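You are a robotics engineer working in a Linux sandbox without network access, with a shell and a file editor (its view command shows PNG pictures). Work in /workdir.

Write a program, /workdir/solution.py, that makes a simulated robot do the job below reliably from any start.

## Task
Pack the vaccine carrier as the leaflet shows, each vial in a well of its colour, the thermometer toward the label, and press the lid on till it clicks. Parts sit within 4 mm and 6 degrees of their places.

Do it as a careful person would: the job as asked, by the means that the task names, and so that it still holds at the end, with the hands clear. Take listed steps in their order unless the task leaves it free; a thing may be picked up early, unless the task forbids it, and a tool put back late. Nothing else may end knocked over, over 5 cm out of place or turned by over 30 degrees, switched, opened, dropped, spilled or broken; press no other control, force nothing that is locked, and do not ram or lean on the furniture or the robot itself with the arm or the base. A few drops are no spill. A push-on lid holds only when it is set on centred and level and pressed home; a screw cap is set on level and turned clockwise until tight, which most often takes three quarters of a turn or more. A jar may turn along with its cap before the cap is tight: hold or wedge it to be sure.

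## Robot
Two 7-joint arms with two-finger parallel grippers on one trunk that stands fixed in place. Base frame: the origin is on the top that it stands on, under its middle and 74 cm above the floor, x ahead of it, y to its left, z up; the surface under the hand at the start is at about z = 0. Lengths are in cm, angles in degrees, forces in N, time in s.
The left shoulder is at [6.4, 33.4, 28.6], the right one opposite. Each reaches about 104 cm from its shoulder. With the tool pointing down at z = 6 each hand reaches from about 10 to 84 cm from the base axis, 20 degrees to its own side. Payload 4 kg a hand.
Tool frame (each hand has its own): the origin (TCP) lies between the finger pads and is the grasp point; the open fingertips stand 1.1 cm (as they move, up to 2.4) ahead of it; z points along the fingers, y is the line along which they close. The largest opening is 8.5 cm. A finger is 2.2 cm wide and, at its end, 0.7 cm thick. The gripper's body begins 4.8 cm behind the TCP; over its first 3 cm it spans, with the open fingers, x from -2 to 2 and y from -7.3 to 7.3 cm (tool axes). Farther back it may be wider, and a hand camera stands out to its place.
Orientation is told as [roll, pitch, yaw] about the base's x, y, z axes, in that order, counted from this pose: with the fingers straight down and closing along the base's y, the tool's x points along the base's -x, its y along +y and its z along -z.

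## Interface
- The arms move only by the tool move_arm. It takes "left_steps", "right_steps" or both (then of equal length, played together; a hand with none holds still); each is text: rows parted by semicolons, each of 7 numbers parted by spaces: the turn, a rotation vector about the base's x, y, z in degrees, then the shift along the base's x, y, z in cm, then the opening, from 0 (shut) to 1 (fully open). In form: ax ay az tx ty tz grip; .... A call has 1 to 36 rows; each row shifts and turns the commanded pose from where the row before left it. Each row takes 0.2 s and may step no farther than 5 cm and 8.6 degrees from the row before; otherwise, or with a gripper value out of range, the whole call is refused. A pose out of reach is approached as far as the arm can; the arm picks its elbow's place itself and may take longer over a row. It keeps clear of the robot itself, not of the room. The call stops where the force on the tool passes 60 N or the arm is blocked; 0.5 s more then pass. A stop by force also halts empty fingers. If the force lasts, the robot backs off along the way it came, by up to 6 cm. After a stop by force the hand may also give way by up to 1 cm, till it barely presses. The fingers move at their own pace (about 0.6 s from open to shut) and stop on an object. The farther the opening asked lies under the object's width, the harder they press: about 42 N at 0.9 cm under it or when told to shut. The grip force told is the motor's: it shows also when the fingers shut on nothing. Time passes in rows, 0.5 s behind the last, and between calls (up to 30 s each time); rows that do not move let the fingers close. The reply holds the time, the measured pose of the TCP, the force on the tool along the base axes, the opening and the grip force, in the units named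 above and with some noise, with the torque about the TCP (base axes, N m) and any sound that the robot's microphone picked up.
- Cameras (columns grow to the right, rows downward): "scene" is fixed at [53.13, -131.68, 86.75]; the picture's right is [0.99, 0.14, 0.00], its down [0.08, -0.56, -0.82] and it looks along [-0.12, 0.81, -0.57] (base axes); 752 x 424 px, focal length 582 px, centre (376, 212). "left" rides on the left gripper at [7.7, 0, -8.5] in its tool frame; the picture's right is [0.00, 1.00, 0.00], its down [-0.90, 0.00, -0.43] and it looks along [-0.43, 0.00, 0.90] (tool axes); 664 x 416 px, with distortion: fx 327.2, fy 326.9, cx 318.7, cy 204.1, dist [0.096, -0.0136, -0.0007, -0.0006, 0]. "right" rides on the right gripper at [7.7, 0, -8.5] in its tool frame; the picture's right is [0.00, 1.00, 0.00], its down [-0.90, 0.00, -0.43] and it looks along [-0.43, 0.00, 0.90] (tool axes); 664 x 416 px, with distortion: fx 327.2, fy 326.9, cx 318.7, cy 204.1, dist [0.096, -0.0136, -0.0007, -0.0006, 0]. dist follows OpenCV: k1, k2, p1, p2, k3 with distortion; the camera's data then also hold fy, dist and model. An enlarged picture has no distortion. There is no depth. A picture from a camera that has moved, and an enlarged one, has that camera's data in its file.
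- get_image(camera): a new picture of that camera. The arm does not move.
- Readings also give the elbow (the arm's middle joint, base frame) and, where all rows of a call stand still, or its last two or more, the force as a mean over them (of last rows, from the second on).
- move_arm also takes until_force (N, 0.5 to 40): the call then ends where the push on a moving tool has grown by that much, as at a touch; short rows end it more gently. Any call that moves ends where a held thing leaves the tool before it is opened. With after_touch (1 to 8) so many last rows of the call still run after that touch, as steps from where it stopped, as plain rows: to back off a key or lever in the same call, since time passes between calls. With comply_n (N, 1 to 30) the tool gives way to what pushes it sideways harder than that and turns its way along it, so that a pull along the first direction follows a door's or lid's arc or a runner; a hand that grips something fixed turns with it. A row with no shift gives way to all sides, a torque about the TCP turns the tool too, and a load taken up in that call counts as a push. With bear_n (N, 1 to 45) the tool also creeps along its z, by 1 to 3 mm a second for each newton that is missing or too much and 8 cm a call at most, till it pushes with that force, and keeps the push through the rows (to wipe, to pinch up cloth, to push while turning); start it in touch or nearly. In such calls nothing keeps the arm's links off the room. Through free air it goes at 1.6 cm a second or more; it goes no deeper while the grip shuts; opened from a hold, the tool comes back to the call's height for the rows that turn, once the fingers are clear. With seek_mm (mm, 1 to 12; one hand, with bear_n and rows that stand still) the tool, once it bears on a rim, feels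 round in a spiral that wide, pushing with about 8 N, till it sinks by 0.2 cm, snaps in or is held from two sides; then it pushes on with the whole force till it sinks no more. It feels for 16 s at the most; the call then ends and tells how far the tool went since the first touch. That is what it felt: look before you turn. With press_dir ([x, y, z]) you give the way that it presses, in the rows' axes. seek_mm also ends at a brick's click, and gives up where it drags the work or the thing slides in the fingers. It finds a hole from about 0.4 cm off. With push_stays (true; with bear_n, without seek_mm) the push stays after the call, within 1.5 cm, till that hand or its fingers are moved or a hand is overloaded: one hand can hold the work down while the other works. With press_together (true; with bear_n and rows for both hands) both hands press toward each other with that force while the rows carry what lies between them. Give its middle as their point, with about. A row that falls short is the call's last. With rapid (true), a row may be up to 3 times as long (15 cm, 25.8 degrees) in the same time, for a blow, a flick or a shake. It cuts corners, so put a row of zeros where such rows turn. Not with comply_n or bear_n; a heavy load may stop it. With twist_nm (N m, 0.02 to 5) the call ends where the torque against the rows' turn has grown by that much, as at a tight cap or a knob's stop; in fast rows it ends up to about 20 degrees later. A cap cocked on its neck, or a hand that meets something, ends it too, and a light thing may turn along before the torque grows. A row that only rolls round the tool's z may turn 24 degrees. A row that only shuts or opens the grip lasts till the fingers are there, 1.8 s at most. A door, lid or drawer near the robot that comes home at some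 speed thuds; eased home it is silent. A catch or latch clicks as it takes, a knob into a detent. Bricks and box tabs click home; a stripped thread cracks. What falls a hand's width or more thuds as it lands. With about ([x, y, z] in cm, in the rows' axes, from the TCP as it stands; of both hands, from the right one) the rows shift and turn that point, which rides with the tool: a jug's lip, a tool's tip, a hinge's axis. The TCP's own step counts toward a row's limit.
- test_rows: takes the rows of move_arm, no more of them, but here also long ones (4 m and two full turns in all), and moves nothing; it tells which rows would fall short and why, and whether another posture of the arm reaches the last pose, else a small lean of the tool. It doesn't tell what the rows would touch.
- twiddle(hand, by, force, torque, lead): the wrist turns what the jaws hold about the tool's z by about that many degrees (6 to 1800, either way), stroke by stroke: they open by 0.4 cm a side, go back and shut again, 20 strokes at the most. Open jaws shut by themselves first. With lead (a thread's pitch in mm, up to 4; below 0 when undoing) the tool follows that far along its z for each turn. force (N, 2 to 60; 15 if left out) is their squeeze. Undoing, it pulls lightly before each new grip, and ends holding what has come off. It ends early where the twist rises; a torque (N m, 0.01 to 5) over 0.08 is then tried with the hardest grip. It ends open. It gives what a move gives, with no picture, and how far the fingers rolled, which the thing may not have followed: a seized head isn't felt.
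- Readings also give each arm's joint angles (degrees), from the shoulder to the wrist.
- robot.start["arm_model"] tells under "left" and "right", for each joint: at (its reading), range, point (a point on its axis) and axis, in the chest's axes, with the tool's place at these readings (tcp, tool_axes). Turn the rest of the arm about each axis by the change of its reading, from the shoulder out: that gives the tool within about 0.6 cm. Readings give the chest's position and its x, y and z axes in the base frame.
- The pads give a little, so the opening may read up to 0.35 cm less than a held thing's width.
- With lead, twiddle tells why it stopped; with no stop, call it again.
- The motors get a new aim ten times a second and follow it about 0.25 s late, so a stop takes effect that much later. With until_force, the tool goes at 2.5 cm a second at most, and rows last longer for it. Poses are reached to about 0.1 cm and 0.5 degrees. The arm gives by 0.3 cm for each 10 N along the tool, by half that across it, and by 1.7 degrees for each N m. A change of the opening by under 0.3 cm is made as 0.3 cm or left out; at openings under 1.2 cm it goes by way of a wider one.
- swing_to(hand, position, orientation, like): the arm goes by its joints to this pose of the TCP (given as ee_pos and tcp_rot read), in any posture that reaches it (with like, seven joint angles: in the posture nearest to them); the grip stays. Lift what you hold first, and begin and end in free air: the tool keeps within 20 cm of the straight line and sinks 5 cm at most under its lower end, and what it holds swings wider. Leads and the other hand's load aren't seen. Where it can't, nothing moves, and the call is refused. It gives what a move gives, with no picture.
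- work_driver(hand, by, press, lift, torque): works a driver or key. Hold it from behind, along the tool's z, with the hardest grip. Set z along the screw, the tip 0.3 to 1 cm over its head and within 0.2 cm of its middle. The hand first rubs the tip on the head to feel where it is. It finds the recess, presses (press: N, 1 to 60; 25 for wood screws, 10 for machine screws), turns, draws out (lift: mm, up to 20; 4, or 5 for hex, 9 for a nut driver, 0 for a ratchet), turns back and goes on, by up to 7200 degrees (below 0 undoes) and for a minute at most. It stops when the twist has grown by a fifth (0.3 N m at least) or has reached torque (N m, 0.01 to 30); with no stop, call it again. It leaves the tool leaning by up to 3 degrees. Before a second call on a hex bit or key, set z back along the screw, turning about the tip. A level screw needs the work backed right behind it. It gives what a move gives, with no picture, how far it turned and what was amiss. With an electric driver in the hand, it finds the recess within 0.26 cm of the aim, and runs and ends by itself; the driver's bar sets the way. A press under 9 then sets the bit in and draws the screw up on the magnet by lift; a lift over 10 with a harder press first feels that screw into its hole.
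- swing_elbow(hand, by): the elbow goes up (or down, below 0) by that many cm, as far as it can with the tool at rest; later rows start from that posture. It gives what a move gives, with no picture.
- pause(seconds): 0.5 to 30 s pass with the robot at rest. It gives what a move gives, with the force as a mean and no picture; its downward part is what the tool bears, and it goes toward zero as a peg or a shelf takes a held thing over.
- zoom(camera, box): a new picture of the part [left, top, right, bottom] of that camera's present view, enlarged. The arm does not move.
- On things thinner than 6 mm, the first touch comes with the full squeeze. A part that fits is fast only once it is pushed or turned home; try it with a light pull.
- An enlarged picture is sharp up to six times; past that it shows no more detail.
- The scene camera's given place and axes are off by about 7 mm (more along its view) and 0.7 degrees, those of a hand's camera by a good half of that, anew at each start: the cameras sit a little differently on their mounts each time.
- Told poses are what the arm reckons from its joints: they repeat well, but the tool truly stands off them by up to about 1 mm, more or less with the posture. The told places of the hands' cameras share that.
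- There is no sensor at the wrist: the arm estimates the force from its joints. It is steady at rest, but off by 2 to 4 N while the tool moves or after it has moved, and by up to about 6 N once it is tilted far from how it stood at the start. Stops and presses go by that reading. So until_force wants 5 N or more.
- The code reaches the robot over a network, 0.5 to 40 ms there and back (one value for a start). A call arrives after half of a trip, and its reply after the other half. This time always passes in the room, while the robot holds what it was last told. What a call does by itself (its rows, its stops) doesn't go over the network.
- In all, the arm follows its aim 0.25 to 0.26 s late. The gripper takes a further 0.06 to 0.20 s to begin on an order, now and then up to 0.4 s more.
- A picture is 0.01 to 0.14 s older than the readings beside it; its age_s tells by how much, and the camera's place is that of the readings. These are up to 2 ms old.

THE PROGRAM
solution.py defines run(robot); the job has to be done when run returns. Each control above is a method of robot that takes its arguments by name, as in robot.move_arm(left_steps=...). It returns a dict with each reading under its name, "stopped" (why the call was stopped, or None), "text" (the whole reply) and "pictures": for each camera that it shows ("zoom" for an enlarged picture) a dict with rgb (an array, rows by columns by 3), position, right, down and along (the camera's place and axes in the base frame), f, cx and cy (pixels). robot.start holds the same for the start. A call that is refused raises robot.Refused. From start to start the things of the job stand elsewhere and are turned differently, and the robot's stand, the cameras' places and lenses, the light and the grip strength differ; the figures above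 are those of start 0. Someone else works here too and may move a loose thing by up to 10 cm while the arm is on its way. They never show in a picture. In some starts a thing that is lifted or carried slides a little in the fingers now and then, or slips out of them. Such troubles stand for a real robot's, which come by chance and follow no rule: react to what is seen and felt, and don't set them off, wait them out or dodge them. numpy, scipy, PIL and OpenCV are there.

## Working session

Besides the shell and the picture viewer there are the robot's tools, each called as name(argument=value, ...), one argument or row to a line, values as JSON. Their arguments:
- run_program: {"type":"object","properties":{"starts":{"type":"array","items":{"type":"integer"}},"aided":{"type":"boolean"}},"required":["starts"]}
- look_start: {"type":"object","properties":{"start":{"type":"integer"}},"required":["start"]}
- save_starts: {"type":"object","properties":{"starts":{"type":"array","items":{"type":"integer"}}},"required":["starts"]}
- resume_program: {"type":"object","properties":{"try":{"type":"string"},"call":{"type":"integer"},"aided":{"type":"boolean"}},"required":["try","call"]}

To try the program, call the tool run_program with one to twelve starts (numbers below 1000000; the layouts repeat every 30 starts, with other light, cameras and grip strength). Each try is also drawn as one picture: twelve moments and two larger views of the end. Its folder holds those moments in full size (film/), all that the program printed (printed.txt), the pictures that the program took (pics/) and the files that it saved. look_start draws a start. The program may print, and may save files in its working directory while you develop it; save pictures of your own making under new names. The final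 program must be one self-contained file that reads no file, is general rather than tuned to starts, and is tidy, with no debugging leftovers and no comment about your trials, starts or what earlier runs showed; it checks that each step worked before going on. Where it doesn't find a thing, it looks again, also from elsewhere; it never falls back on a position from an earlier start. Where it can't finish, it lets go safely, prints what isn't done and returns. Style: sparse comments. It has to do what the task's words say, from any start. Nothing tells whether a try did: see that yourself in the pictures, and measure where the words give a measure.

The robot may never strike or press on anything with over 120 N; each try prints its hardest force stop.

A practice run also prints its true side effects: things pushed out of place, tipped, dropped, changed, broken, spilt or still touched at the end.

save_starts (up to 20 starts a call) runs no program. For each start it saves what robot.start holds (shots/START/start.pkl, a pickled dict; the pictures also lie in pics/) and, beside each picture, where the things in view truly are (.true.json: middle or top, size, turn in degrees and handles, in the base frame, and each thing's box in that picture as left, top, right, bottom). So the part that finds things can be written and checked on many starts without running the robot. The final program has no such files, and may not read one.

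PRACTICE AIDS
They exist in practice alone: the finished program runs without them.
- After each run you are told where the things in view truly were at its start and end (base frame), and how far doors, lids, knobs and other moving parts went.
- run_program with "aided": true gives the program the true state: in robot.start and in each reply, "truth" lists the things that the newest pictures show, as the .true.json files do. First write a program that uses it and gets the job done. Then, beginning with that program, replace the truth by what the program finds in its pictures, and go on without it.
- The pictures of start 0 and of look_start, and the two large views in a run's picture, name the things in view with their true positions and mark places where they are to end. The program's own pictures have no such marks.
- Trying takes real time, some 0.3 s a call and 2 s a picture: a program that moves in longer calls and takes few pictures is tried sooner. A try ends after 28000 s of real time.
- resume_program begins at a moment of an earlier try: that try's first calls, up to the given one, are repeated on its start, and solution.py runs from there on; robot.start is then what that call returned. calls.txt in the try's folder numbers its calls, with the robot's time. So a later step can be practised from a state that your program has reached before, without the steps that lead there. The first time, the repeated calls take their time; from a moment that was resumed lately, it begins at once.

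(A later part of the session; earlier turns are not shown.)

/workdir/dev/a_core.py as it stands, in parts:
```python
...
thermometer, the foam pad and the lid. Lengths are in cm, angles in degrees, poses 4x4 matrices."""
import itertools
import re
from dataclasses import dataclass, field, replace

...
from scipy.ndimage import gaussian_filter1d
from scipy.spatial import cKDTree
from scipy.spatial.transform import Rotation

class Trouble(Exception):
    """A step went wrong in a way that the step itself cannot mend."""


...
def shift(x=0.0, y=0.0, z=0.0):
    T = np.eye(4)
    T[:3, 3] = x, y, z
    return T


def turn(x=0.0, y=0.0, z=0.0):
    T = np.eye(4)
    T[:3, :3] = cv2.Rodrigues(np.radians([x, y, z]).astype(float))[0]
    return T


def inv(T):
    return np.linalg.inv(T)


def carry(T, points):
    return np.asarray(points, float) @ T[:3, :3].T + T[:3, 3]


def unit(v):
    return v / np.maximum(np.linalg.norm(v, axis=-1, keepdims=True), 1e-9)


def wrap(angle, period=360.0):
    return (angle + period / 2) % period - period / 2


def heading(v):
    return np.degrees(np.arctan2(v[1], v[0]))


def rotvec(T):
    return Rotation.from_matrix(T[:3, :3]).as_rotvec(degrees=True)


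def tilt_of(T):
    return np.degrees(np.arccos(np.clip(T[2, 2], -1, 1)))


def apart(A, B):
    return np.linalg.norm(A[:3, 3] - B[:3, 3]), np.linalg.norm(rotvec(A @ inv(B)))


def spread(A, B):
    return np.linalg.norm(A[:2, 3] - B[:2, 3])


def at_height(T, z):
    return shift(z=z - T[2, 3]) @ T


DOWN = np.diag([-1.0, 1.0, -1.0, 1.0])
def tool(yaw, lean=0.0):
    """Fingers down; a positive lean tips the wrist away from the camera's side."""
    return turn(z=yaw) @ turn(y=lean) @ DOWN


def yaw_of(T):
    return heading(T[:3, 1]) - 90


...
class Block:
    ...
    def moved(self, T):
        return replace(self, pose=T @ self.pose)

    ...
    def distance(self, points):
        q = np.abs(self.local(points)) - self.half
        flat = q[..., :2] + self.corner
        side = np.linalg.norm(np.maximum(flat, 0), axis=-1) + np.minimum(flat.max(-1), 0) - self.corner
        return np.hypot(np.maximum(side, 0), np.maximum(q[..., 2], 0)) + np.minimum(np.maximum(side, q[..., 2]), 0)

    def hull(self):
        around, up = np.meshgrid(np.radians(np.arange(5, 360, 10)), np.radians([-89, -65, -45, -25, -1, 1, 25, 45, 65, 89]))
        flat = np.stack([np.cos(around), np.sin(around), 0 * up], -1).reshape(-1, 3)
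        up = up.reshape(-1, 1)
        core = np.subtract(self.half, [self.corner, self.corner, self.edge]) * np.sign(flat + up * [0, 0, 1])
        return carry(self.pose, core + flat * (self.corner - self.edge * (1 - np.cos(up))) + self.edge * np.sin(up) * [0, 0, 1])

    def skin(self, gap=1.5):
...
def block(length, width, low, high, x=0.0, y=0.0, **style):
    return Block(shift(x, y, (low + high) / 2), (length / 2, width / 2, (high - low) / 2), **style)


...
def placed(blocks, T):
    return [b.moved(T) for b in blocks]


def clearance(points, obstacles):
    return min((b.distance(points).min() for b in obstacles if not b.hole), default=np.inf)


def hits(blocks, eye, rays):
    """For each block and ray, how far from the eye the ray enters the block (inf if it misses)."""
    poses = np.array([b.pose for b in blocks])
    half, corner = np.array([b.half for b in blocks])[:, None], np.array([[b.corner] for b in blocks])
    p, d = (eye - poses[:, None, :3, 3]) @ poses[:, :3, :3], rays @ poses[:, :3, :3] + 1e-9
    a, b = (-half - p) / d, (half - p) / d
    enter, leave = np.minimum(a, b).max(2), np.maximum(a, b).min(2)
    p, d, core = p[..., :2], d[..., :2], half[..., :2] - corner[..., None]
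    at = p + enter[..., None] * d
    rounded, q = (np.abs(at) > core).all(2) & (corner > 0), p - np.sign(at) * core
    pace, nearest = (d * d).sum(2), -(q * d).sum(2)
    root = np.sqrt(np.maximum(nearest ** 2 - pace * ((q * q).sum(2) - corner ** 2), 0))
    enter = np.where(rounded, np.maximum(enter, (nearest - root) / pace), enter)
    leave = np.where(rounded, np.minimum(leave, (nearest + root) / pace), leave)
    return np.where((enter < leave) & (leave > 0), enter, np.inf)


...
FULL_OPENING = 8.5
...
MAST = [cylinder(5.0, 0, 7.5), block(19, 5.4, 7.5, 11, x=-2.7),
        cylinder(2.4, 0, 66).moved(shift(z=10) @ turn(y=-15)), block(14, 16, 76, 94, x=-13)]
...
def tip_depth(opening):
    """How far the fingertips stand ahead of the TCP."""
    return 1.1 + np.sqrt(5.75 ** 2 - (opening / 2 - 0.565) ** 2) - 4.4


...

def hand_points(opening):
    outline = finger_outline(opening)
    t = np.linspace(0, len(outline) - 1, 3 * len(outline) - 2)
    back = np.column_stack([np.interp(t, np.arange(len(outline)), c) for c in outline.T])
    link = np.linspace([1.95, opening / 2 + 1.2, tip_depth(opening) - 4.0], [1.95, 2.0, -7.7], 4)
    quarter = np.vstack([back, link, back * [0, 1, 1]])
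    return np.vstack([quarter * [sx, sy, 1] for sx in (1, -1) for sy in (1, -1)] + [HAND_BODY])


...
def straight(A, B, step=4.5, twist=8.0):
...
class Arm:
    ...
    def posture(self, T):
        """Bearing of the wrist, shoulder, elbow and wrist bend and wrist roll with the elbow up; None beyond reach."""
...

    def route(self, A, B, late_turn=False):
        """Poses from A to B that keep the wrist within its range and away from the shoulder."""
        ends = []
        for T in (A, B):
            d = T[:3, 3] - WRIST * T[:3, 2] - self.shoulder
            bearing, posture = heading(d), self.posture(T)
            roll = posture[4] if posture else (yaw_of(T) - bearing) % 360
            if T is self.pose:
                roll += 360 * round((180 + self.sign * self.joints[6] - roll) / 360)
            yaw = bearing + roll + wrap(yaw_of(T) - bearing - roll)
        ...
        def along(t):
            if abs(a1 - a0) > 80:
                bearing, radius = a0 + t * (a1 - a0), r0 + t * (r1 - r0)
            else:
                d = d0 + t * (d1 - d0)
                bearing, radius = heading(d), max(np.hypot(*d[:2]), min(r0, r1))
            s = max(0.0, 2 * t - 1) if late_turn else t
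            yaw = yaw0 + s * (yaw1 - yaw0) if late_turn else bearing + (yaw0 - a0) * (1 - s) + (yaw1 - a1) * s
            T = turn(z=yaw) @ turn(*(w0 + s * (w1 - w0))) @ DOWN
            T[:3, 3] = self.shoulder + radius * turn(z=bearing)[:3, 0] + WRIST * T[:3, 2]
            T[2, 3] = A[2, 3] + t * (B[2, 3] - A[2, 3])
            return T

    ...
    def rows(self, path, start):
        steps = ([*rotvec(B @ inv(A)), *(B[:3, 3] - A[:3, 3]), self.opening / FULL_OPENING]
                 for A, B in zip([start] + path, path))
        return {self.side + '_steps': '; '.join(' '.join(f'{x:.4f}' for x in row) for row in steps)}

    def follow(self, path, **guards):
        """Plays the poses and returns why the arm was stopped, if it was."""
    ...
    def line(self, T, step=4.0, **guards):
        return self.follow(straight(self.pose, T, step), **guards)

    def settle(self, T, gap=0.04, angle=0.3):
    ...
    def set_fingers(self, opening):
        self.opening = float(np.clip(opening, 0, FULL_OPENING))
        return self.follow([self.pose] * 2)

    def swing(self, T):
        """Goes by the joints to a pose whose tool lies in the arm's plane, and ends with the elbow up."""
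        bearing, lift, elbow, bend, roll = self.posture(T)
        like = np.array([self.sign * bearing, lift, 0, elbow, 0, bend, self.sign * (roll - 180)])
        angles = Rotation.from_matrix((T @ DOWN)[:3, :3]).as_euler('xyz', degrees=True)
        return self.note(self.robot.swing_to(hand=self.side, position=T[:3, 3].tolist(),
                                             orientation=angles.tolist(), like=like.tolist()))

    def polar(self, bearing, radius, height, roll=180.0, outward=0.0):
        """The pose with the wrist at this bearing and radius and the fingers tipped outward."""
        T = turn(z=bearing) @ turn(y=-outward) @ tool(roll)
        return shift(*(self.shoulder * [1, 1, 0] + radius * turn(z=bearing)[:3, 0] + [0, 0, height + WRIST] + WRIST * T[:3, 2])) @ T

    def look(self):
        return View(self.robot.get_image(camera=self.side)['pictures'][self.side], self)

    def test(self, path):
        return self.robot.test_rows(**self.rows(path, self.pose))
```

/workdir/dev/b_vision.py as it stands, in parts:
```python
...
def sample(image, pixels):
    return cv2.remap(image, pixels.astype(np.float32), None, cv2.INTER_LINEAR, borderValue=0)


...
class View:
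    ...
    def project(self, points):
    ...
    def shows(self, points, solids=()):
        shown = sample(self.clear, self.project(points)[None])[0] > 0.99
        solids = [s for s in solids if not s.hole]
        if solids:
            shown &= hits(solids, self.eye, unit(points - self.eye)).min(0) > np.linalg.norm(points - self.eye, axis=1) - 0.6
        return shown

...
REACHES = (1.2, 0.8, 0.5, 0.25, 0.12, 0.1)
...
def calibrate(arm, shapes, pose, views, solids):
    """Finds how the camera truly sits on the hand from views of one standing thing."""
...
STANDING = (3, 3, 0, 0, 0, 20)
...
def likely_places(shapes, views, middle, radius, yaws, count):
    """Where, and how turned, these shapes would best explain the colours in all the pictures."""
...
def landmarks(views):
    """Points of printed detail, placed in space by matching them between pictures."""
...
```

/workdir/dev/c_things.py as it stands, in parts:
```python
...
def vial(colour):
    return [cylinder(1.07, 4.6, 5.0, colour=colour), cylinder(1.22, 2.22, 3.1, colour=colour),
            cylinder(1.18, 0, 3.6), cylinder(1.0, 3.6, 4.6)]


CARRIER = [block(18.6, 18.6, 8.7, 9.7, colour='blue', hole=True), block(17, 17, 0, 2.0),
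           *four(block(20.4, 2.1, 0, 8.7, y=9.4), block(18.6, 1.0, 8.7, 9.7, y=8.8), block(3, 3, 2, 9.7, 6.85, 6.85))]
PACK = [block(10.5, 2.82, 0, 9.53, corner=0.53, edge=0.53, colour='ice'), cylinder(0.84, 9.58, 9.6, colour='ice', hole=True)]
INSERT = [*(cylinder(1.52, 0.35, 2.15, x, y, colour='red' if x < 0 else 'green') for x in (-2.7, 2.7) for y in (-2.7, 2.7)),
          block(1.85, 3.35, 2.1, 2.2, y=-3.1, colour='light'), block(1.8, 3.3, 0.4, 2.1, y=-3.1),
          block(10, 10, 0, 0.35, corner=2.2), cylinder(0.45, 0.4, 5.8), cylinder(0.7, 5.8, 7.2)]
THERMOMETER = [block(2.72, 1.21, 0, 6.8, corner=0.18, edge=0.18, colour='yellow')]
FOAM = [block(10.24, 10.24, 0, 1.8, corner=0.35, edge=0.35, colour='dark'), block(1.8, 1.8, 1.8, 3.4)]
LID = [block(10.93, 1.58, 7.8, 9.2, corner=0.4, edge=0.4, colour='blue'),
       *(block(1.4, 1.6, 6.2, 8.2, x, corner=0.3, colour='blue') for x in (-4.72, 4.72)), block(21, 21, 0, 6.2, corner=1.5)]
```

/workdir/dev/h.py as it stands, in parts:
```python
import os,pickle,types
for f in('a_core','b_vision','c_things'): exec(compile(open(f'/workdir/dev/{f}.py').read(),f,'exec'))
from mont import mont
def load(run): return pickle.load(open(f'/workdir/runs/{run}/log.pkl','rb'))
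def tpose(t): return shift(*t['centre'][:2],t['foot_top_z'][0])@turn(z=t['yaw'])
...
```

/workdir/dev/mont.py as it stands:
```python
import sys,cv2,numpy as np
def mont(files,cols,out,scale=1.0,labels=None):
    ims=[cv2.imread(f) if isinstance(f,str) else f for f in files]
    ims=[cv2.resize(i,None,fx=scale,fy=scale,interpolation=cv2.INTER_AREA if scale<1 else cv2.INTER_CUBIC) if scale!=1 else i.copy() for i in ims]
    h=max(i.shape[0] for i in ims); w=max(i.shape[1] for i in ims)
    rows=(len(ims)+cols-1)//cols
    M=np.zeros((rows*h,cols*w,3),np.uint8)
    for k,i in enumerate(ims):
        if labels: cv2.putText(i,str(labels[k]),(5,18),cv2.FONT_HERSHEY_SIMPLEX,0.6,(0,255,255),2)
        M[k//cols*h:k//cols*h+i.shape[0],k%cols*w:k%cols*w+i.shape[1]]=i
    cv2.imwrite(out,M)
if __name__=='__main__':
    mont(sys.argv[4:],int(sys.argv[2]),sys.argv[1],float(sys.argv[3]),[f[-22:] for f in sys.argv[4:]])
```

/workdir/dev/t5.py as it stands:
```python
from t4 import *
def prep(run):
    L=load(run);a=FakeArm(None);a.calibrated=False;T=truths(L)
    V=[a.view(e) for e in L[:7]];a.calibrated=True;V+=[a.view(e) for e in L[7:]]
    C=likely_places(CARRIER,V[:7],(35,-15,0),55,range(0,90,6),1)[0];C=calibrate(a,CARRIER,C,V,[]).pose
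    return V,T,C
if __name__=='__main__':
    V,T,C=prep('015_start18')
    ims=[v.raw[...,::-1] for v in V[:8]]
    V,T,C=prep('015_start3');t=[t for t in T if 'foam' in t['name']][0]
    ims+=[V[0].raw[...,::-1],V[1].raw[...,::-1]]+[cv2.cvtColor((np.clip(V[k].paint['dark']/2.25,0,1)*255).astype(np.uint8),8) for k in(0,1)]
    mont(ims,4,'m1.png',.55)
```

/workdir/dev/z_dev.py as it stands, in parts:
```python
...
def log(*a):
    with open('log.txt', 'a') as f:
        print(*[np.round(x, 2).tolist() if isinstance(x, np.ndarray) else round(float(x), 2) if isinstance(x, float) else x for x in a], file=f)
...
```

```bash
cd /workdir/dev; python3 - <<'EOF'
s=open('a_core.py').read()
a=s.index('def clearance');b=s.index('def hits')
s=s[:a]+'''def clearance(points, obstacles, enough=6.0):
    low, high, room = points.min(0), points.max(0), enough
    for b in obstacles:
        reach = np.abs(b.pose[:3, :3]) @ b.half + room
        if not b.hole and (b.pose[:3, 3] + reach > low).all() and (b.pose[:3, 3] - reach < high).all():
            room = min(room, b.distance(points).min())
            if room < -0.5:
                break
    return room


'''+s[b:]
s=s.replace('''class Trouble(Exception):
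    """A step went wrong in a way that the step itself cannot mend."""
''','''class Setback(Exception):
    """A step went wrong and may be tried anew."""


class Trouble(Exception):
    """The job cannot go on."""
''')
s=s.replace('''    def route(self, A, B, late_turn=False):
        """Poses from A to B that keep the wrist within its range and away from the shoulder."""''','''    def route(self, A, B, turning=None):
        """Poses from A to B that keep the wrist within its range and away from the shoulder.
        `turning` confines the hand's turn to that stretch of the way."""''')
s=s.replace('''            s = max(0.0, 2 * t - 1) if late_turn else t
            yaw = yaw0 + s * (yaw1 - yaw0) if late_turn else''','''            s = np.interp(t, turning, (0, 1)) if turning else t
            yaw = yaw0 + s * (yaw1 - yaw0) if turning else''')
s=s.replace('''    def test(self, path):
        return self.robot.test_rows(**self.rows(path, self.pose))''','''    def reaches(self, path):
        return 'every row is in reach' in self.robot.test_rows(**self.rows(path, self.pose))['text']''')
s=s.replace("import itertools\nimport re\nfrom dataclasses import dataclass, field, replace","import itertools\nfrom dataclasses import dataclass, replace\nfrom functools import lru_cache").replace("import cKDTree","import ConvexHull")
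s=s.replace("def hand_points(opening):","@lru_cache\ndef hand_points(opening):")
open('a_core.py','w').write(s)
s=open('c_things.py').read()
s=s[:s.index('LID = ')]+'''LID = [block(10.93, 1.58, 7.8, 9.2, corner=0.4, edge=0.4, colour='blue'),
       *(block(1.4, 1.6, 6.2, 8.2, x, corner=0.3, colour='blue') for x in (-4.72, 4.72)),
       block(21.08, 21.08, 5.4, 6.2, corner=1.55, edge=0.4, colour='light'), block(20.8, 20.8, 0, 5.4, corner=1.5)]


@dataclass(eq=False)
class Kind:
    name: str
    shapes: list
    count: int
    period: int             # the turn after which it looks the same
    width: float            # across the part that is gripped
    facing: int             # the step between the ways that the hand can face it
    grips: tuple            # height and lean of the hand's grips, best first
    shut_to: float = 0.0

    def __post_init__(self):
        self.skin = np.vstack([s.skin() for s in self.shapes if not s.hole])
        self.height = self.skin[:, 2].max()

    def grasp(self, height, lean, facing):
        return shift(z=height) @ tool(facing, lean) @ shift(z=0.8 - tip_depth(self.width))


def leaning(height, *leans):
    """Grips whose lowest fingertip corner stays at one height."""
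    return tuple((height + 1.1 * np.sin(np.radians(abs(a))) + 0.8 * np.cos(np.radians(a)) - 0.8, a) for a in leans)


VIAL_GRIPS = (3.7, 27), (3.7, -26), (4.6, 14), (4.6, -14), (4.6, 20), (4.6, -20)
carrier = Kind('carrier', CARRIER, 1, 90, 0, 0, ())
ice_pack = Kind('ice pack', PACK, 4, 180, 2.8, 180, leaning(8.75, 0, 12, -12, 22, -22))
insert = Kind('vial insert', INSERT, 1, 360, 1.4, 15, leaning(6.4, 0, 12, -12, 22, -22))
vaccine = Kind('vaccine vial', vial('red'), 2, 15, 2.3, 15, VIAL_GRIPS)
diluent = Kind('diluent vial', vial('green'), 2, 15, 2.3, 15, VIAL_GRIPS)
thermometer = Kind('thermometer', THERMOMETER, 1, 180, 1.2, 180, leaning(6.1, 0, 12, -12, 22, -22))
foam = Kind('foam pad', FOAM, 1, 90, 1.8, 90, leaning(2.8, 0, 12, -12, 22, -22), shut_to=1.55)
lid = Kind('lid', LID, 1, 180, 1.6, 180, leaning(7.3, 0))


@dataclass(eq=False)
class Seat:
    kind: Kind
    holder: Kind
    pose: np.ndarray


# The leaflet's steps. The carrier's label and the insert's pocket both face their own -y.
STEPS = [[Seat(ice_pack, carrier, turn(z=90 * k) @ shift(0, 6.85, 2.0)) for k in range(4)],
         [Seat(insert, carrier, shift(z=2.0))],
         [Seat(kind, insert, shift(x, y, 0.4)) for kind, x in ((vaccine, -2.7), (diluent, 2.7)) for y in (-2.7, 2.7)],
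         [Seat(thermometer, insert, shift(0, -3.1, 0.4) @ turn(z=90))],
         [Seat(foam, carrier, shift(z=9.7))],
         [Seat(lid, carrier, shift(z=8.7))]]


@dataclass(eq=False)
class Thing:
    kind: Kind
    pose: np.ndarray

    @property
    def solids(self):
        return placed(self.kind.shapes, self.pose)

    def fit(self, views, solids, doubt=STANDING, **options):
        if self.kind.period <= 15:
            doubt = (*doubt[:5], 0)
        return fit(self.kind.shapes, self.pose, views, doubt, solids, **options)
'''
open('c_things.py','w').write(s)
EOF
cat > d_table.py <<'EOF'


# ---------------------------------------------------------------- the table

WORKSPACE = (35.0, -12.0, 0.0), 62.0


def find(kind, views, solids, wanted):
    """The best-supported places at which things of this kind stand free of the solids."""
    shapes = [s for s in kind.shapes if s.colour != 'light']
    guesses = likely_places(shapes, views, *WORKSPACE, range(0, kind.period, 15 if kind.period <= 15 else 10), 30)
    guesses = [T for T in guesses if clearance(carry(T, kind.skin), solids, 0) > -1.5][:wanted + 4]
    fits = [Thing(kind, T).fit(views, solids, (3, 3, 0.4, 0, 0, 20), reaches=(2.0, 1.5, *REACHES)) for T in guesses]
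    found = []
    for best in sorted(fits, key=lambda f: -f.agreed.sum() / (f.seen.sum() + 30)):
        witnesses = ((best.agreed >= 8) & (best.agreed >= best.seen / 2)).sum()
        taken = [*solids, *(s for thing in found for s in thing.solids)]
        if (len(found) < wanted and witnesses >= 2 and best.support > 0.42 and abs(best.pose[2, 3]) < 1
                and clearance(carry(best.pose, kind.skin), taken, 0) > -0.45):
            found.append(Thing(kind, best.pose))
    return found


def leaflet_in(points):
    """The landmarks on the one steep plane that rises above the things, and a block behind them."""
    high = points[(points[:, 2] > 12) & (points[:, 2] < 40)]
    if len(high) < 12:
        return np.zeros((0, 3)), []
    a, b, c = high[np.random.default_rng(0).integers(len(high), size=(3, 400))]
    normals = unit(np.cross(b - a, c - a))
    near = np.abs(high @ normals.T - (a * normals).sum(1)) < 0.4
    steep = (np.abs(normals[:, 2]) > 0.15) & (np.abs(normals[:, 2]) < 0.8)
    face = high[near[:, (near.sum(0) * steep).argmax()]]
    face = face[(np.linalg.norm(face[:, None] - face, axis=2) < 6).sum(1) > 3]
    if len(face) < 10:
        return np.zeros((0, 3)), []
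    normal = np.linalg.svd(face - face.mean(0), full_matrices=False)[2][2]
    normal *= np.sign(normal[2])
    frame = shift(*face.mean(0)) @ turn(z=heading(normal)) @ turn(y=np.degrees(np.arccos(normal[2])))
    low, top = carry(inv(frame), face).min(0) - 2.5, carry(inv(frame), face).max(0) + 2.5
    foot = frame[2, 3] / -frame[2, 0]
    return face, [block(foot - low[0], top[1] - low[1], -3, 0, (foot + low[0]) / 2, (low[1] + top[1]) / 2).moved(frame)]


def redness(pose, views, solids):
    """How red the wall on the -y side of a carrier at this pose looks where it can be seen."""
    wall = carry(pose, [[x, -10.6, z] for x in np.linspace(-6, 6, 13) for z in np.linspace(2.5, 6.5, 9)])
    seen = [0.0]
    for view in views:
        shown = view.shows(wall, solids)
        if unit(view.eye - wall.mean(0)) @ pose[:3, 1] < -0.12 and shown.mean() > 0.4:
            seen.append(sample(view.paint['red'], view.project(wall[shown])[None]).mean())
    return max(seen)


class Table:
    """What is known of the things and of what stands around them."""

    def __init__(self, arms):
        self.fixtures = MAST + [b for arm in arms for b in arm.base]
        self.landmarks = np.array([arm.shoulder for arm in arms])
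        self.leaflet, self.packed, self.loose, self.fence = [], [], [], None

    def solids(self, *without):
        return self.fixtures + self.leaflet + [s for t in self.packed + self.loose if t not in without for s in t.solids]

    def holder(self, kind):
        return next(t for t in self.packed if t.kind is kind)

    def place_of(self, seat):
        return self.holder(seat.holder).pose @ seat.pose

    def move_carrier(self, pose):
        change = pose @ inv(self.holder(carrier).pose)
        for thing in self.packed:
            thing.pose = change @ thing.pose

    def track_carrier(self, views, in_hand=()):
        pose = self.holder(carrier).pose
        shapes = [s.moved(inv(pose)) for thing in self.packed for s in thing.solids]
        best = fit(shapes, pose, views, (1, 1, 0, 0, 0, 5), self.solids(*self.packed) + list(in_hand), reaches=REACHES[1:])
        log('   carrier', (inv(pose) @ best.pose)[:2, 3], rotvec(inv(pose) @ best.pose)[2], best.support, best.agreed)  #D
        if best.support < 0.4:
            return False
        self.move_carrier(best.pose)
        return True

    def take_stock(self, views):
        """Finds the loose things anew and returns the kinds of which some were not found."""
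        if not self.leaflet:
            face, self.leaflet = leaflet_in(landmarks(views))
            self.landmarks = np.vstack([self.landmarks, face])
        self.loose, missing = [], []
        for kind in (lid, ice_pack, insert, foam, thermometer, vaccine, diluent):
            wanted = kind.count - sum(t.kind is kind for t in self.packed)
            found = find(kind, views, self.solids(), wanted) if wanted else []
            self.loose += found
            if len(found) < wanted:
                missing.append(kind)
        self.landmarks = np.vstack([self.landmarks, *(t.pose[:3, 3] for t in self.loose + self.packed)])
        self.fence = ConvexHull(self.landmarks[:, :2]).equations
        return missing

    def overreach(self, points):
        """How far these points stand out of the area that is known to be free of walls."""
        if self.fence is None:
            return 0.0
        return max(0.0, (points[:, :2] @ self.fence[:, :2].T + self.fence[:, 2]).max() - 7)
EOF
cat > e_plan.py <<'EOF'


# ---------------------------------------------------------------- planning

CRUISE = 24.0
FINGER_ROOM = 1.6


@dataclass
class Plan:
    merit: float
    arm: Arm
    thing: Thing
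    grasp: np.ndarray
    seat: Seat
    goal: np.ndarray


def ease(table, arms, T, opening, obstacles, least):
    """For each arm that can come straight down to this pose, how comfortably it does so."""
    slack = {arm: min(arm.slack(T), arm.slack(at_height(T, CRUISE))) for arm in arms}
    if max(slack.values()) < 2:
        return {}
    hand = carry(T, hand_points(opening))
    room = min(clearance(hand + [0, 0, up], obstacles, 2.5) for up in (0, 3, 8, CRUISE - T[2, 3]))
    if room < least:
        return {}
    merit = 1.5 * np.log(room - least + 0.3) + 0.3 * clearance(hand, table.leaflet, 5.0) - 0.25 * table.overreach(hand)
    return {arm: merit + 0.08 * min(s, 18) for arm, s in slack.items() if s >= 2}


def plans(table, arms, things, goals):
    """The ways to bring one of the things to one of the goals (seat and pose), best first."""
    ways = []
    for kind in dict.fromkeys(thing.kind for thing in things):
        for rank, grip in enumerate(kind.grips):
            grasps = {facing: kind.grasp(*grip, facing) for facing in range(0, 360, kind.facing)}
            puts = [(seat, pose, facing, ease(table, arms, pose @ G, kind.width, table.solids(*things_at(table, pose)), -0.1))
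                    for seat, pose in goals if seat is None or seat.kind is kind for facing, G in grasps.items()]
            puts = [put for put in puts if put[3]]
            for thing, (facing, G) in itertools.product([t for t in things if t.kind is kind and puts], grasps.items()):
                for arm, merit in ease(table, arms, thing.pose @ G, kind.width + FINGER_ROOM, table.solids(thing), 0.0).items():
                    ways += [Plan(merit + eases[arm] - 0.3 * rank + 2.0 * (arm is arms[0]), arm, thing, G, seat, pose @ turn(z=final - facing))
                             for seat, pose, final, eases in puts if arm in eases and (final - facing) % kind.period == 0]
    return sorted(ways, key=lambda plan: -plan.merit)


def things_at(table, pose):
    return [t for t in table.loose if apart(t.pose, pose)[0] < 2]


def way(table, arm, A, B, points, obstacles):
    """The path from A to B that best keeps the points, given in the tool's frame, clear."""
    def strain(path):
        return max(0.4 * max(0, 2 - arm.slack(T)) + max(0, 2.5 - clearance(carry(T, points), obstacles, 2.5))
                   + 0.3 * table.overreach(carry(T, points)) for T in path)

    def options():
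        direct = arm.route(A, B)
        yield direct
        yield from (arm.route(A, B, turning) for turning in ((0.5, 1), (0, 0.5)))
        middle, aside = direct[len(direct) // 2], unit(np.cross(B[:3, 3] - A[:3, 3], [0, 0, 1]))
        for up, out in ((0, 12), (0, -12), (14, 0), (14, 12), (14, -12)):
            via = shift(*(out * aside + [0, 0, up])) @ middle
            yield arm.route(A, via) + arm.route(via, B)

    unavoidable, tried = strain([A, B]), []
    for path in options():
        tried.append((strain(path) + 0.1 * len(tried), path))
        if strain(path) < unavoidable + 0.2:
            break
    log('   way', len(tried), unavoidable, [round(float(t[0]), 1) for t in tried]) if unavoidable > .5 or len(tried) > 1 else 0  #D
    return min(tried, key=lambda option: option[0])[1]


def vantage(table, arm, point, distance, bearing, lean):
    """A pose from which the hand's camera looks at the point, from near this bearing, or None."""
    for offset in (0, 15, -15, 30, -30, 45, -45):
        T = shift(*point) @ tool(bearing + 180 + offset, lean) @ shift(*-carry(arm.lens, [0, 0, distance]))
        if arm.slack(T) > 4 and clearance(carry(T, hand_points(FULL_OPENING)), table.solids()) > 3:
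            return T
    return None
EOF
cat > f_job.py <<'EOF'


# ---------------------------------------------------------------- the job

REST_BEARING = {'left': -55, 'right': -10}
SWEEPS = {'right': ((25, 10), (-15, 12), (-15, 34), (10, 42), (35, 36), (65, 26), (65, 5)),
          'left': ((-55, 10), (-75, 25), (-45, 30), (-30, 5))}
NUDGES = ((0, 0), (0, 0), (0.12, 0), (-0.12, 0), (0, 0.12), (0, -0.12))


class Job:
    def __init__(self, robot):
        self.arm, self.idle = Arm(robot, 'right'), Arm(robot, 'left')
        self.table = Table([self.arm, self.idle])
        self.open_seats = [list(step) for step in STEPS]
        self.held, self.in_hand, self.taken_from = None, None, None

    def must(self, stopped):
        if stopped:
            raise Setback(f'the {self.arm.side} arm was stopped: {stopped}')

    def travel(self, T):
        arm = self.arm
        points = hand_points(arm.opening)
        if self.held:
            points = np.vstack([points, carry(self.in_hand, self.held.kind.skin)])
        self.must(arm.follow(way(self.table, arm, arm.pose, T, points, self.table.solids())))

    def rise(self, height=CRUISE):
        if self.arm.pose[2, 3] < height - 0.5:
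            self.must(self.arm.line(at_height(self.arm.pose, height), step=3.0))

    def get_ready(self):
        for arm in (self.arm, self.idle):
            home = arm.polar(REST_BEARING[arm.side], 34, 42, 100 if arm.sign * arm.joints[6] < 0 else 260)
            arm.line(at_height(arm.pose, 42))
            arm.line(shift(*(home[:3, 3] - arm.pose[:3, 3])) @ arm.pose)
            self.must(arm.swing(home))
        self.arm, self.idle = self.idle, self.arm
        self.change_arms(wake=False)

    def change_arms(self, wake=True):
        """Folds the working arm up out of the way and takes the other one."""
        self.rise()
        self.travel(self.arm.polar(REST_BEARING[self.arm.side], 36, 36))
        self.must(self.arm.swing(self.arm.polar(REST_BEARING[self.arm.side], 18, 63, 180, 80)))
        self.arm, self.idle = self.idle, self.arm
        if wake:
            self.must(self.arm.swing(self.arm.polar(REST_BEARING[self.arm.side], 36, 36)))
            if not self.arm.calibrated:
                self.study_carrier([])

    def views_from(self, poses):
        self.arm.opening = FULL_OPENING
        views = []
        for T in poses:
            self.travel(T)
            views.append(self.arm.look())
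        return views

    def views_of(self, point, distance, bearings, lean):
        poses = [vantage(self.table, self.arm, point, distance, bearing, lean) for bearing in bearings]
        return self.views_from(sorted((T for T in poses if T is not None), key=lambda T: self.arm.posture(T)[4]))

    def sweep(self, turned=0):
        return self.views_from([self.arm.polar(bearing + turned, 28, 40, 180, outward - abs(turned) / 2)
                                for bearing, outward in SWEEPS[self.arm.side]])

    def study_carrier(self, views):
        """Looks at the carrier from all sides, which also calibrates the hand's camera."""
        table, arm = self.table, self.arm
        pose = table.holder(carrier).pose
        top, away = carry(pose, [0, 0, 9]), heading(pose[:3, 3] - arm.shoulder)
        views = views + self.views_of(top, 44, heading(pose[:3, 0]) + np.arange(0, 360, 90), -10)
        views += self.views_of(top, 27, (away + 90, away - 90), 10)
        shapes = [s.moved(inv(pose)) for thing in table.packed for s in thing.solids]
        best = calibrate(arm, shapes, pose, views, table.solids(*table.packed))
        log('calibrated', arm.side, best.pose[:3, 3], best.support, arm.mount[:3, 3], rotvec(arm.mount))  #D
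        if best.support < 0.4:
            raise Setback('the carrier is not where it seemed to be')
        arm.calibrated = True
        table.move_carrier(best.pose)
        return views

    def find_carrier(self, views):
        table = self.table
        places = likely_places(CARRIER, views, *WORKSPACE, range(0, 90, 6), 3)
        if not places:
            raise Setback('the carrier is not to be seen')
        pose = max((fit(CARRIER, T, views, STANDING, reaches=(2.0, *REACHES)) for T in places), key=lambda f: f.agreed.sum()).pose
        if table.packed:
            old = table.holder(carrier).pose
            table.move_carrier(min((pose @ turn(z=a) for a in range(0, 360, 90)), key=lambda T: apart(T, old)[1]))
            return self.study_carrier(views)
        table.packed = [Thing(carrier, pose)]
        try:
            views = self.study_carrier(views)
            sides = [table.holder(carrier).pose @ turn(z=a) for a in range(0, 360, 90)]
            reds = [redness(side, views, table.solids()) for side in sides]
            log('label', np.array(reds))  #D
            if max(reds) < 0.2:
                raise Setback("the carrier's label is not to be seen")
        except Setback:
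            table.packed = []
            raise
        table.move_carrier(sides[np.argmax(reds)])
        return views

    def survey(self):
        """Finds the carrier and everything that is still to be packed."""
        table = self.table
        self.rise()
        if self.arm.side == 'left':
            self.change_arms()
        table.loose, views = [], self.sweep()
        if not (table.packed and table.track_carrier(views)):
            views = self.find_carrier(views)
        if table.take_stock(views):
            views += self.sweep(turned=-15)
            if table.take_stock(views):
                self.change_arms()
                table.take_stock(views + self.sweep())
        log('stock', [(t.kind.name, *t.pose[:3, 3].round(1).tolist()) for t in table.loose], len(table.leaflet))  #D

    def choose(self, seats):
        table = self.table
        things = [t for t in table.loose if t.kind in {seat.kind for seat in seats}]
        if not things:
            raise Setback(f'no {seats[0].kind.name} is to be seen')
        ways = plans(table, [self.arm, self.idle], things, [(seat, table.place_of(seat)) for seat in seats])
        for plan in ways[:40]:
            if plan.arm is not self.arm:
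                self.change_arms()
            pick, put = plan.thing.pose @ plan.grasp, plan.goal @ plan.grasp
            over_pick, over_put = at_height(pick, CRUISE), at_height(put, CRUISE)
            there, back = self.arm.route(self.arm.pose, over_pick), self.arm.route(over_pick, over_put)
            self.arm.opening = plan.thing.kind.width + FINGER_ROOM
            if self.arm.reaches([*there[2::4], over_pick, pick, over_pick, *back[2::4], over_put, put]):
                log('== plan', plan.thing.kind.name, plan.thing.pose[:3, 3], self.arm.side, plan.merit, ways.index(plan), 'lean', tilt_of(plan.grasp @ DOWN), 'h', plan.grasp[2, 3], 'slack', self.arm.slack(pick), self.arm.slack(put))  #D
                return plan
        raise Setback(f'the {things[0].kind.name} cannot be reached')

    def sight(self, thing):
        """Checks that the thing and its neighbours still stand where they stood, and refines its pose."""
        table, view = self.table, self.arm.look()
        for other in table.loose:
            if spread(other.pose, thing.pose) < 25:
                best = other.fit([view], table.solids(other), reaches=REACHES[1:])
                gap, angle = apart(best.pose, other.pose)
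                log('   sight', other.kind.name, gap, angle, best.support, best.seen) if other is thing or best.support < .4 else 0  #D
                if other is thing and (best.support < 0.4 or gap > 1.2 or angle > 10):
                    raise Setback(f'the {other.kind.name} has been moved')
                if best.seen[0] > 20 and best.support < 0.15:
                    raise Setback(f'the {other.kind.name} has been moved')
                if other is thing:
                    thing.pose = best.pose

    def pick(self, plan):
        arm, table, thing, kind = self.arm, self.table, plan.thing, plan.thing.kind
        arm.opening = kind.width + FINGER_ROOM
        self.travel(at_height(thing.pose @ plan.grasp, CRUISE))
        self.sight(thing)
        above = shift(z=kind.height - plan.grasp[2, 3] + 4.5)
        self.must(arm.line(above @ thing.pose @ plan.grasp, until_force=10))
        self.sight(thing)
        self.must(arm.settle(above @ thing.pose @ plan.grasp))
        self.must(arm.line(thing.pose @ plan.grasp, step=0.5, until_force=8))
        self.must(arm.settle(thing.pose @ plan.grasp, gap=0.08))
        self.must(arm.set_fingers(kind.shut_to))
        log('   grip', arm.width, arm.squeeze)  #D
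        if abs(arm.width - kind.width) > 0.45:
            raise Setback(f'the fingers did not close on the {kind.name}')
        shapes = self.gripped_shapes(kind, inv(plan.grasp))
        best = fit(shapes, thing.pose, [arm.look()], (0.5, 0.5, 0, 0, 0, 5 * (kind.period > 15)), table.solids(thing), reaches=REACHES[1:])
        log('   gripped', (inv(thing.pose @ plan.grasp) @ best.pose @ plan.grasp)[:3, 3], best.support, best.seen)  #D
        if best.support < 0.3:
            raise Setback(f'the {kind.name} does not sit well in the fingers')
        table.loose.remove(thing)
        self.held, self.in_hand, self.taken_from = thing, inv(arm.pose) @ best.pose, best.pose
        self.rise()

    def gripped_shapes(self, kind, in_hand):
        """Foam narrows along the line on which the fingers close."""
        if kind is not foam:
            return kind.shapes
        scale = 1 + np.abs(in_hand[1, :3]) * (min(self.arm.width + 0.06, kind.width) / kind.width - 1)
        return [replace(s, half=tuple(s.half * scale)) for s in kind.shapes]

    def align(self, seat, goal_in_seat, loosely):
        """Measures the held thing and its seat in one picture, and returns the tool's pose that unites them."""
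        arm, table, thing = self.arm, self.table, self.held
        view, shapes = arm.look(), self.gripped_shapes(thing.kind, self.in_hand)
        pads = arm.pose @ shift(z=tip_depth(arm.width) - 0.8)
        frame = shift(*pads[:3, 3]) @ turn(z=yaw_of(pads))
        spin = 10 if thing.kind is insert else 0.3 * (thing.kind.period > 15)
        doubt = (0.4, 0.2, 1.0, 0.5, 4, spin) if loosely else (0.08, 0.3 if thing.kind is foam else 0.08, 1.0, 0.2, 0.7, spin)
        best = fit(shapes, arm.pose @ self.in_hand, [view], doubt, table.solids(), frame, REACHES[1:])
        if best.support < 0.55:
            wider = fit(shapes, arm.pose @ self.in_hand, [view], (0.6, 0.3, 1.5, 2, 10, 2 * spin), table.solids(), frame)
            best = wider if wider.support > best.support + 0.1 else best
        d = inv(frame) @ best.pose @ inv(arm.pose @ self.in_hand) @ frame; log('   in hand', d[:3, 3], rotvec(d), best.support, best.seen, 'w', arm.width)  #D
        if best.support < 0.3:
            raise Setback(f'the {thing.kind.name} has shifted in the fingers')
        self.in_hand = inv(arm.pose) @ best.pose
        if thing.kind is not lid and not table.track_carrier([view], placed(shapes, best.pose)):
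            raise Setback('the carrier has been moved')
        if seat.holder is insert:
            holder = table.holder(insert)
            wells = holder.fit([view], table.solids(holder) + placed(shapes, best.pose), (0.1, 0.1, 0, 0, 0, 1), reaches=REACHES[3:])
            log('   wells', (inv(holder.pose) @ wells.pose)[:2, 3], rotvec(inv(holder.pose) @ wells.pose)[2], wells.support, wells.seen)  #D
            holder.pose = wells.pose
        return table.place_of(seat) @ goal_in_seat @ inv(self.in_hand)

    def lower(self, goal, beyond):
        """Feels its way down to the goal and returns how far above it the hand came to rest."""
        arm = self.arm
        for force in (6, 9):
            start = at_height(goal, arm.pose[2, 3])
            near = at_height(goal, min(start[2, 3], goal[2, 3] + 2.6))
            arm.follow(straight(start, near, 0.4) + straight(near, shift(z=-beyond) @ goal, 0.18), until_force=force)
            short = arm.pose[2, 3] - goal[2, 3]
            log('   lower', force, short, (arm.pose[:2, 3] - goal[:2, 3]), arm.force, 'w', arm.width)  #D
            self.check_grip()
            if short < 0.7:
                break
        return short

    def check_grip(self):
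        kind = self.held.kind
        if self.arm.width < kind.width - 0.6:
            self.held = None
            raise Setback(f'the {kind.name} slipped out of the fingers')

    def put(self, plan):
        arm, table, thing, seat = self.arm, self.table, self.held, plan.seat
        goal_in_seat = inv(table.place_of(seat)) @ plan.goal
        goal_in_seat = turn(z=15 * round(heading(goal_in_seat[:3, 0]) / 15))
        goal = table.place_of(seat) @ goal_in_seat @ inv(self.in_hand)
        self.travel(at_height(goal, CRUISE))
        lift = shift(z=(14.2 if thing.kind is lid else 12.8) - table.place_of(seat)[2, 3])
        for attempt, nudge in enumerate(NUDGES):
            self.check_grip()
            self.must(arm.line(lift @ goal, step=2.0) or arm.settle(lift @ goal, gap=0.1))
            goal = shift(*(table.place_of(seat)[:3, :2] @ nudge)) @ self.align(seat, goal_in_seat, attempt > 0)
            self.must(arm.settle(lift @ goal, gap=0.025, angle=0.15))
            if self.lower(goal, 0.15 if thing.kind is foam else 0.8) < 0.7:
                break
        else:
            raise Setback(f'the {thing.kind.name} does not go into its place')
        if thing.kind is lid:
            self.press_lid()
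        thing.pose = table.place_of(seat) @ goal_in_seat
        self.let_go()
        self.inspect(thing, seat)

    def press_lid(self):
        arm = self.arm
        arm.heard = ''
        for force in (32, 40):
            arm.line(shift(z=-2.2) @ arm.pose, step=0.1, until_force=force)
            log('   press', force, arm.pose[:3, 3], arm.force, 'snap' in arm.heard)  #D
            if 'heard: snap' in arm.heard:
                return
        raise Setback('the lid did not click')

    def let_go(self):
        arm = self.arm
        arm.set_fingers(self.held.kind.width + (1.4 if self.held.kind in (foam, lid) else 0.6))
        self.held = None
        self.must(arm.line(arm.pose @ shift(z=-5), step=1.0))
        self.rise()

    def inspect(self, thing, seat):
        arm, table = self.arm, self.table
        arm.set_fingers(FULL_OPENING)
        view = arm.look()
        if thing.kind is not lid:
            table.track_carrier([view], thing.solids)
        best = thing.fit([view], table.solids(), (1, 1, 0, 0, 0, 10), reaches=REACHES[1:])
        off = inv(table.place_of(seat)) @ best.pose
        gap, angle = np.linalg.norm(off[:2, 3]), abs(wrap(heading(off[:3, 0]), thing.kind.period)) * (thing.kind.period > 15)
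        log('   inspect', off[:2, 3], angle, best.support, best.seen)  #D
        if best.support < 0.35:
            raise Setback(f'the {thing.kind.name} is not to be seen in its place')
        thing.pose = best.pose
        table.packed.append(thing)

    def recover(self):
        arm = self.arm
        if self.held:
            self.rise()
            goal = self.taken_from @ inv(self.in_hand)
            self.travel(at_height(goal, CRUISE))
            self.lower(goal, 1.5)
            self.let_go()
        elif arm.opening < 1.6:
            arm.set_fingers(arm.width + FINGER_ROOM)

    def work(self):
        self.get_ready()
        setbacks, surveyed = 0, False
        for seats in self.open_seats:
            while seats:
                try:
                    if not surveyed:
                        self.recover()
                        self.survey()
                        surveyed = True
                    plan = self.choose(seats)
                    self.pick(plan)
                    self.put(plan)
                    seats.remove(plan.seat)
                    setbacks = 0
                except Setback as setback:
                    print(setback)
                    log('SETBACK', setback); self.arm.look()  #D
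                    setbacks, surveyed = setbacks + 1, False
                    if setbacks > 2:
                        raise Trouble(setback)


def run(robot):
    job = Job(robot)
    try:
        job.work()
        print('The carrier is packed and its lid has clicked shut.')
    except (Trouble, Setback, robot.Refused) as trouble:
        print(f'Stopped, because {trouble}. Not packed:', ', '.join(seat.kind.name for seats in job.open_seats for seat in seats))
EOF
sed -i "s/for f in('a_core','b_vision','c_things')/log=lambda *a:None\nfor f in('a_core','b_vision','c_things','d_table','e_plan')/" h.py
cat > t8.py <<'EOF'
from t5 import *
for run in sorted(glob.glob('../runs/015_*')):
    V,T,C=prep(run.split('/')[-1]);S=pickle.load(open(f"/workdir/shots/{run.split('start')[-1]}/start.pkl",'rb'));R=types.SimpleNamespace(start=S)
    tb=Table([Arm(R,'right'),Arm(R,'left')]);tb.packed=[Thing(carrier,C)];t0=time.time()
    reds=[redness(C@turn(z=a),V,tb.solids()) for a in range(0,360,90)]
    miss=tb.take_stock(V);lf=tpose([t for t in T if t['name']=='leaflet'][0])
    err=[min(apart(tpose(t),x.pose)[0] for t in T if x.kind.name in t['name'] and 'rack' not in t['name']) for x in tb.loose]
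    H=carry(inv(lf),tb.leaflet[0].hull())
    print(run[-7:],np.round(reds,2),[k.name for k in miss],np.round(err,1),'leaflet',H.min(0).round(),H.max(0).round(),round(time.time()-t0))
EOF
python3 t8.py
```

```text
_start0 [0.   0.   0.   0.17] [] [0.3 0.1 0.1 0.2 0.2 0.1 0.1 0.  0.1 0.2 0.1 0.1] leaflet [-23. -10.  -2.] [20.  9. 28.] 18
start11 [0.   0.   0.   0.19] [] [0.2 0.2 0.1 0.1 0.2 0.1 0.1 0.1 0.2 0.2 0.2 0.1] leaflet [-22. -10.  -1.] [ 6.  9. 29.] 18
start12 [0.   0.   0.   0.16] [] [0.1 0.1 0.1 0.1 0.1 0.1 0.1 0.1 0.1 0.2 0.1 0.2] leaflet [-22. -10.  -1.] [10.  9. 28.] 18
start18 [0.   0.   0.   0.22] [] [0.2 0.1 0.1 0.1 0.1 0.1 0.1 0.1 0.1 0.1 0.1 0. ] leaflet [-23. -10.  -1.] [18.  9. 28.] 18
start20 [0.  0.  0.  0.2] [] [0.2 0.1 0.1 0.1 0.2 0.1 0.1 0.1 0.1 0.1 0.1 0.2] leaflet [-23. -10.  -1.] [16.  8. 28.] 17
start22 [0.   0.   0.   0.17] [] [0.1 0.2 0.2 0.1 0.2 0.1 0.1 0.3 0.1 0.2 0.1 0.1] leaflet [-22. -11.  -2.] [18.  9. 28.] 17
start27 [0.   0.   0.   0.17] [] [0.3 0.1 0.1 0.1 0.1 0.1 0.1 0.1 0.1 0.1 0.1 0.2] leaflet [-22. -10.  -2.] [10.  9. 28.] 16
_start3 [0.   0.   0.   0.15] [] [0.1 0.1 0.2 0.2 0.2 0.1 0.1 0.1 0.1 0.2 0.1 0.2] leaflet [-24. -10.  -1.] [18.  9. 29.] 15
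_start7 [0.   0.   0.   0.19] [] [0.2 0.1 0.2 0.2 0.2 0.1 0.1 0.2 0.1 0.3 0.1 0.1] leaflet [-23. -10.  -1.] [ 7.  9. 29.] 16
```

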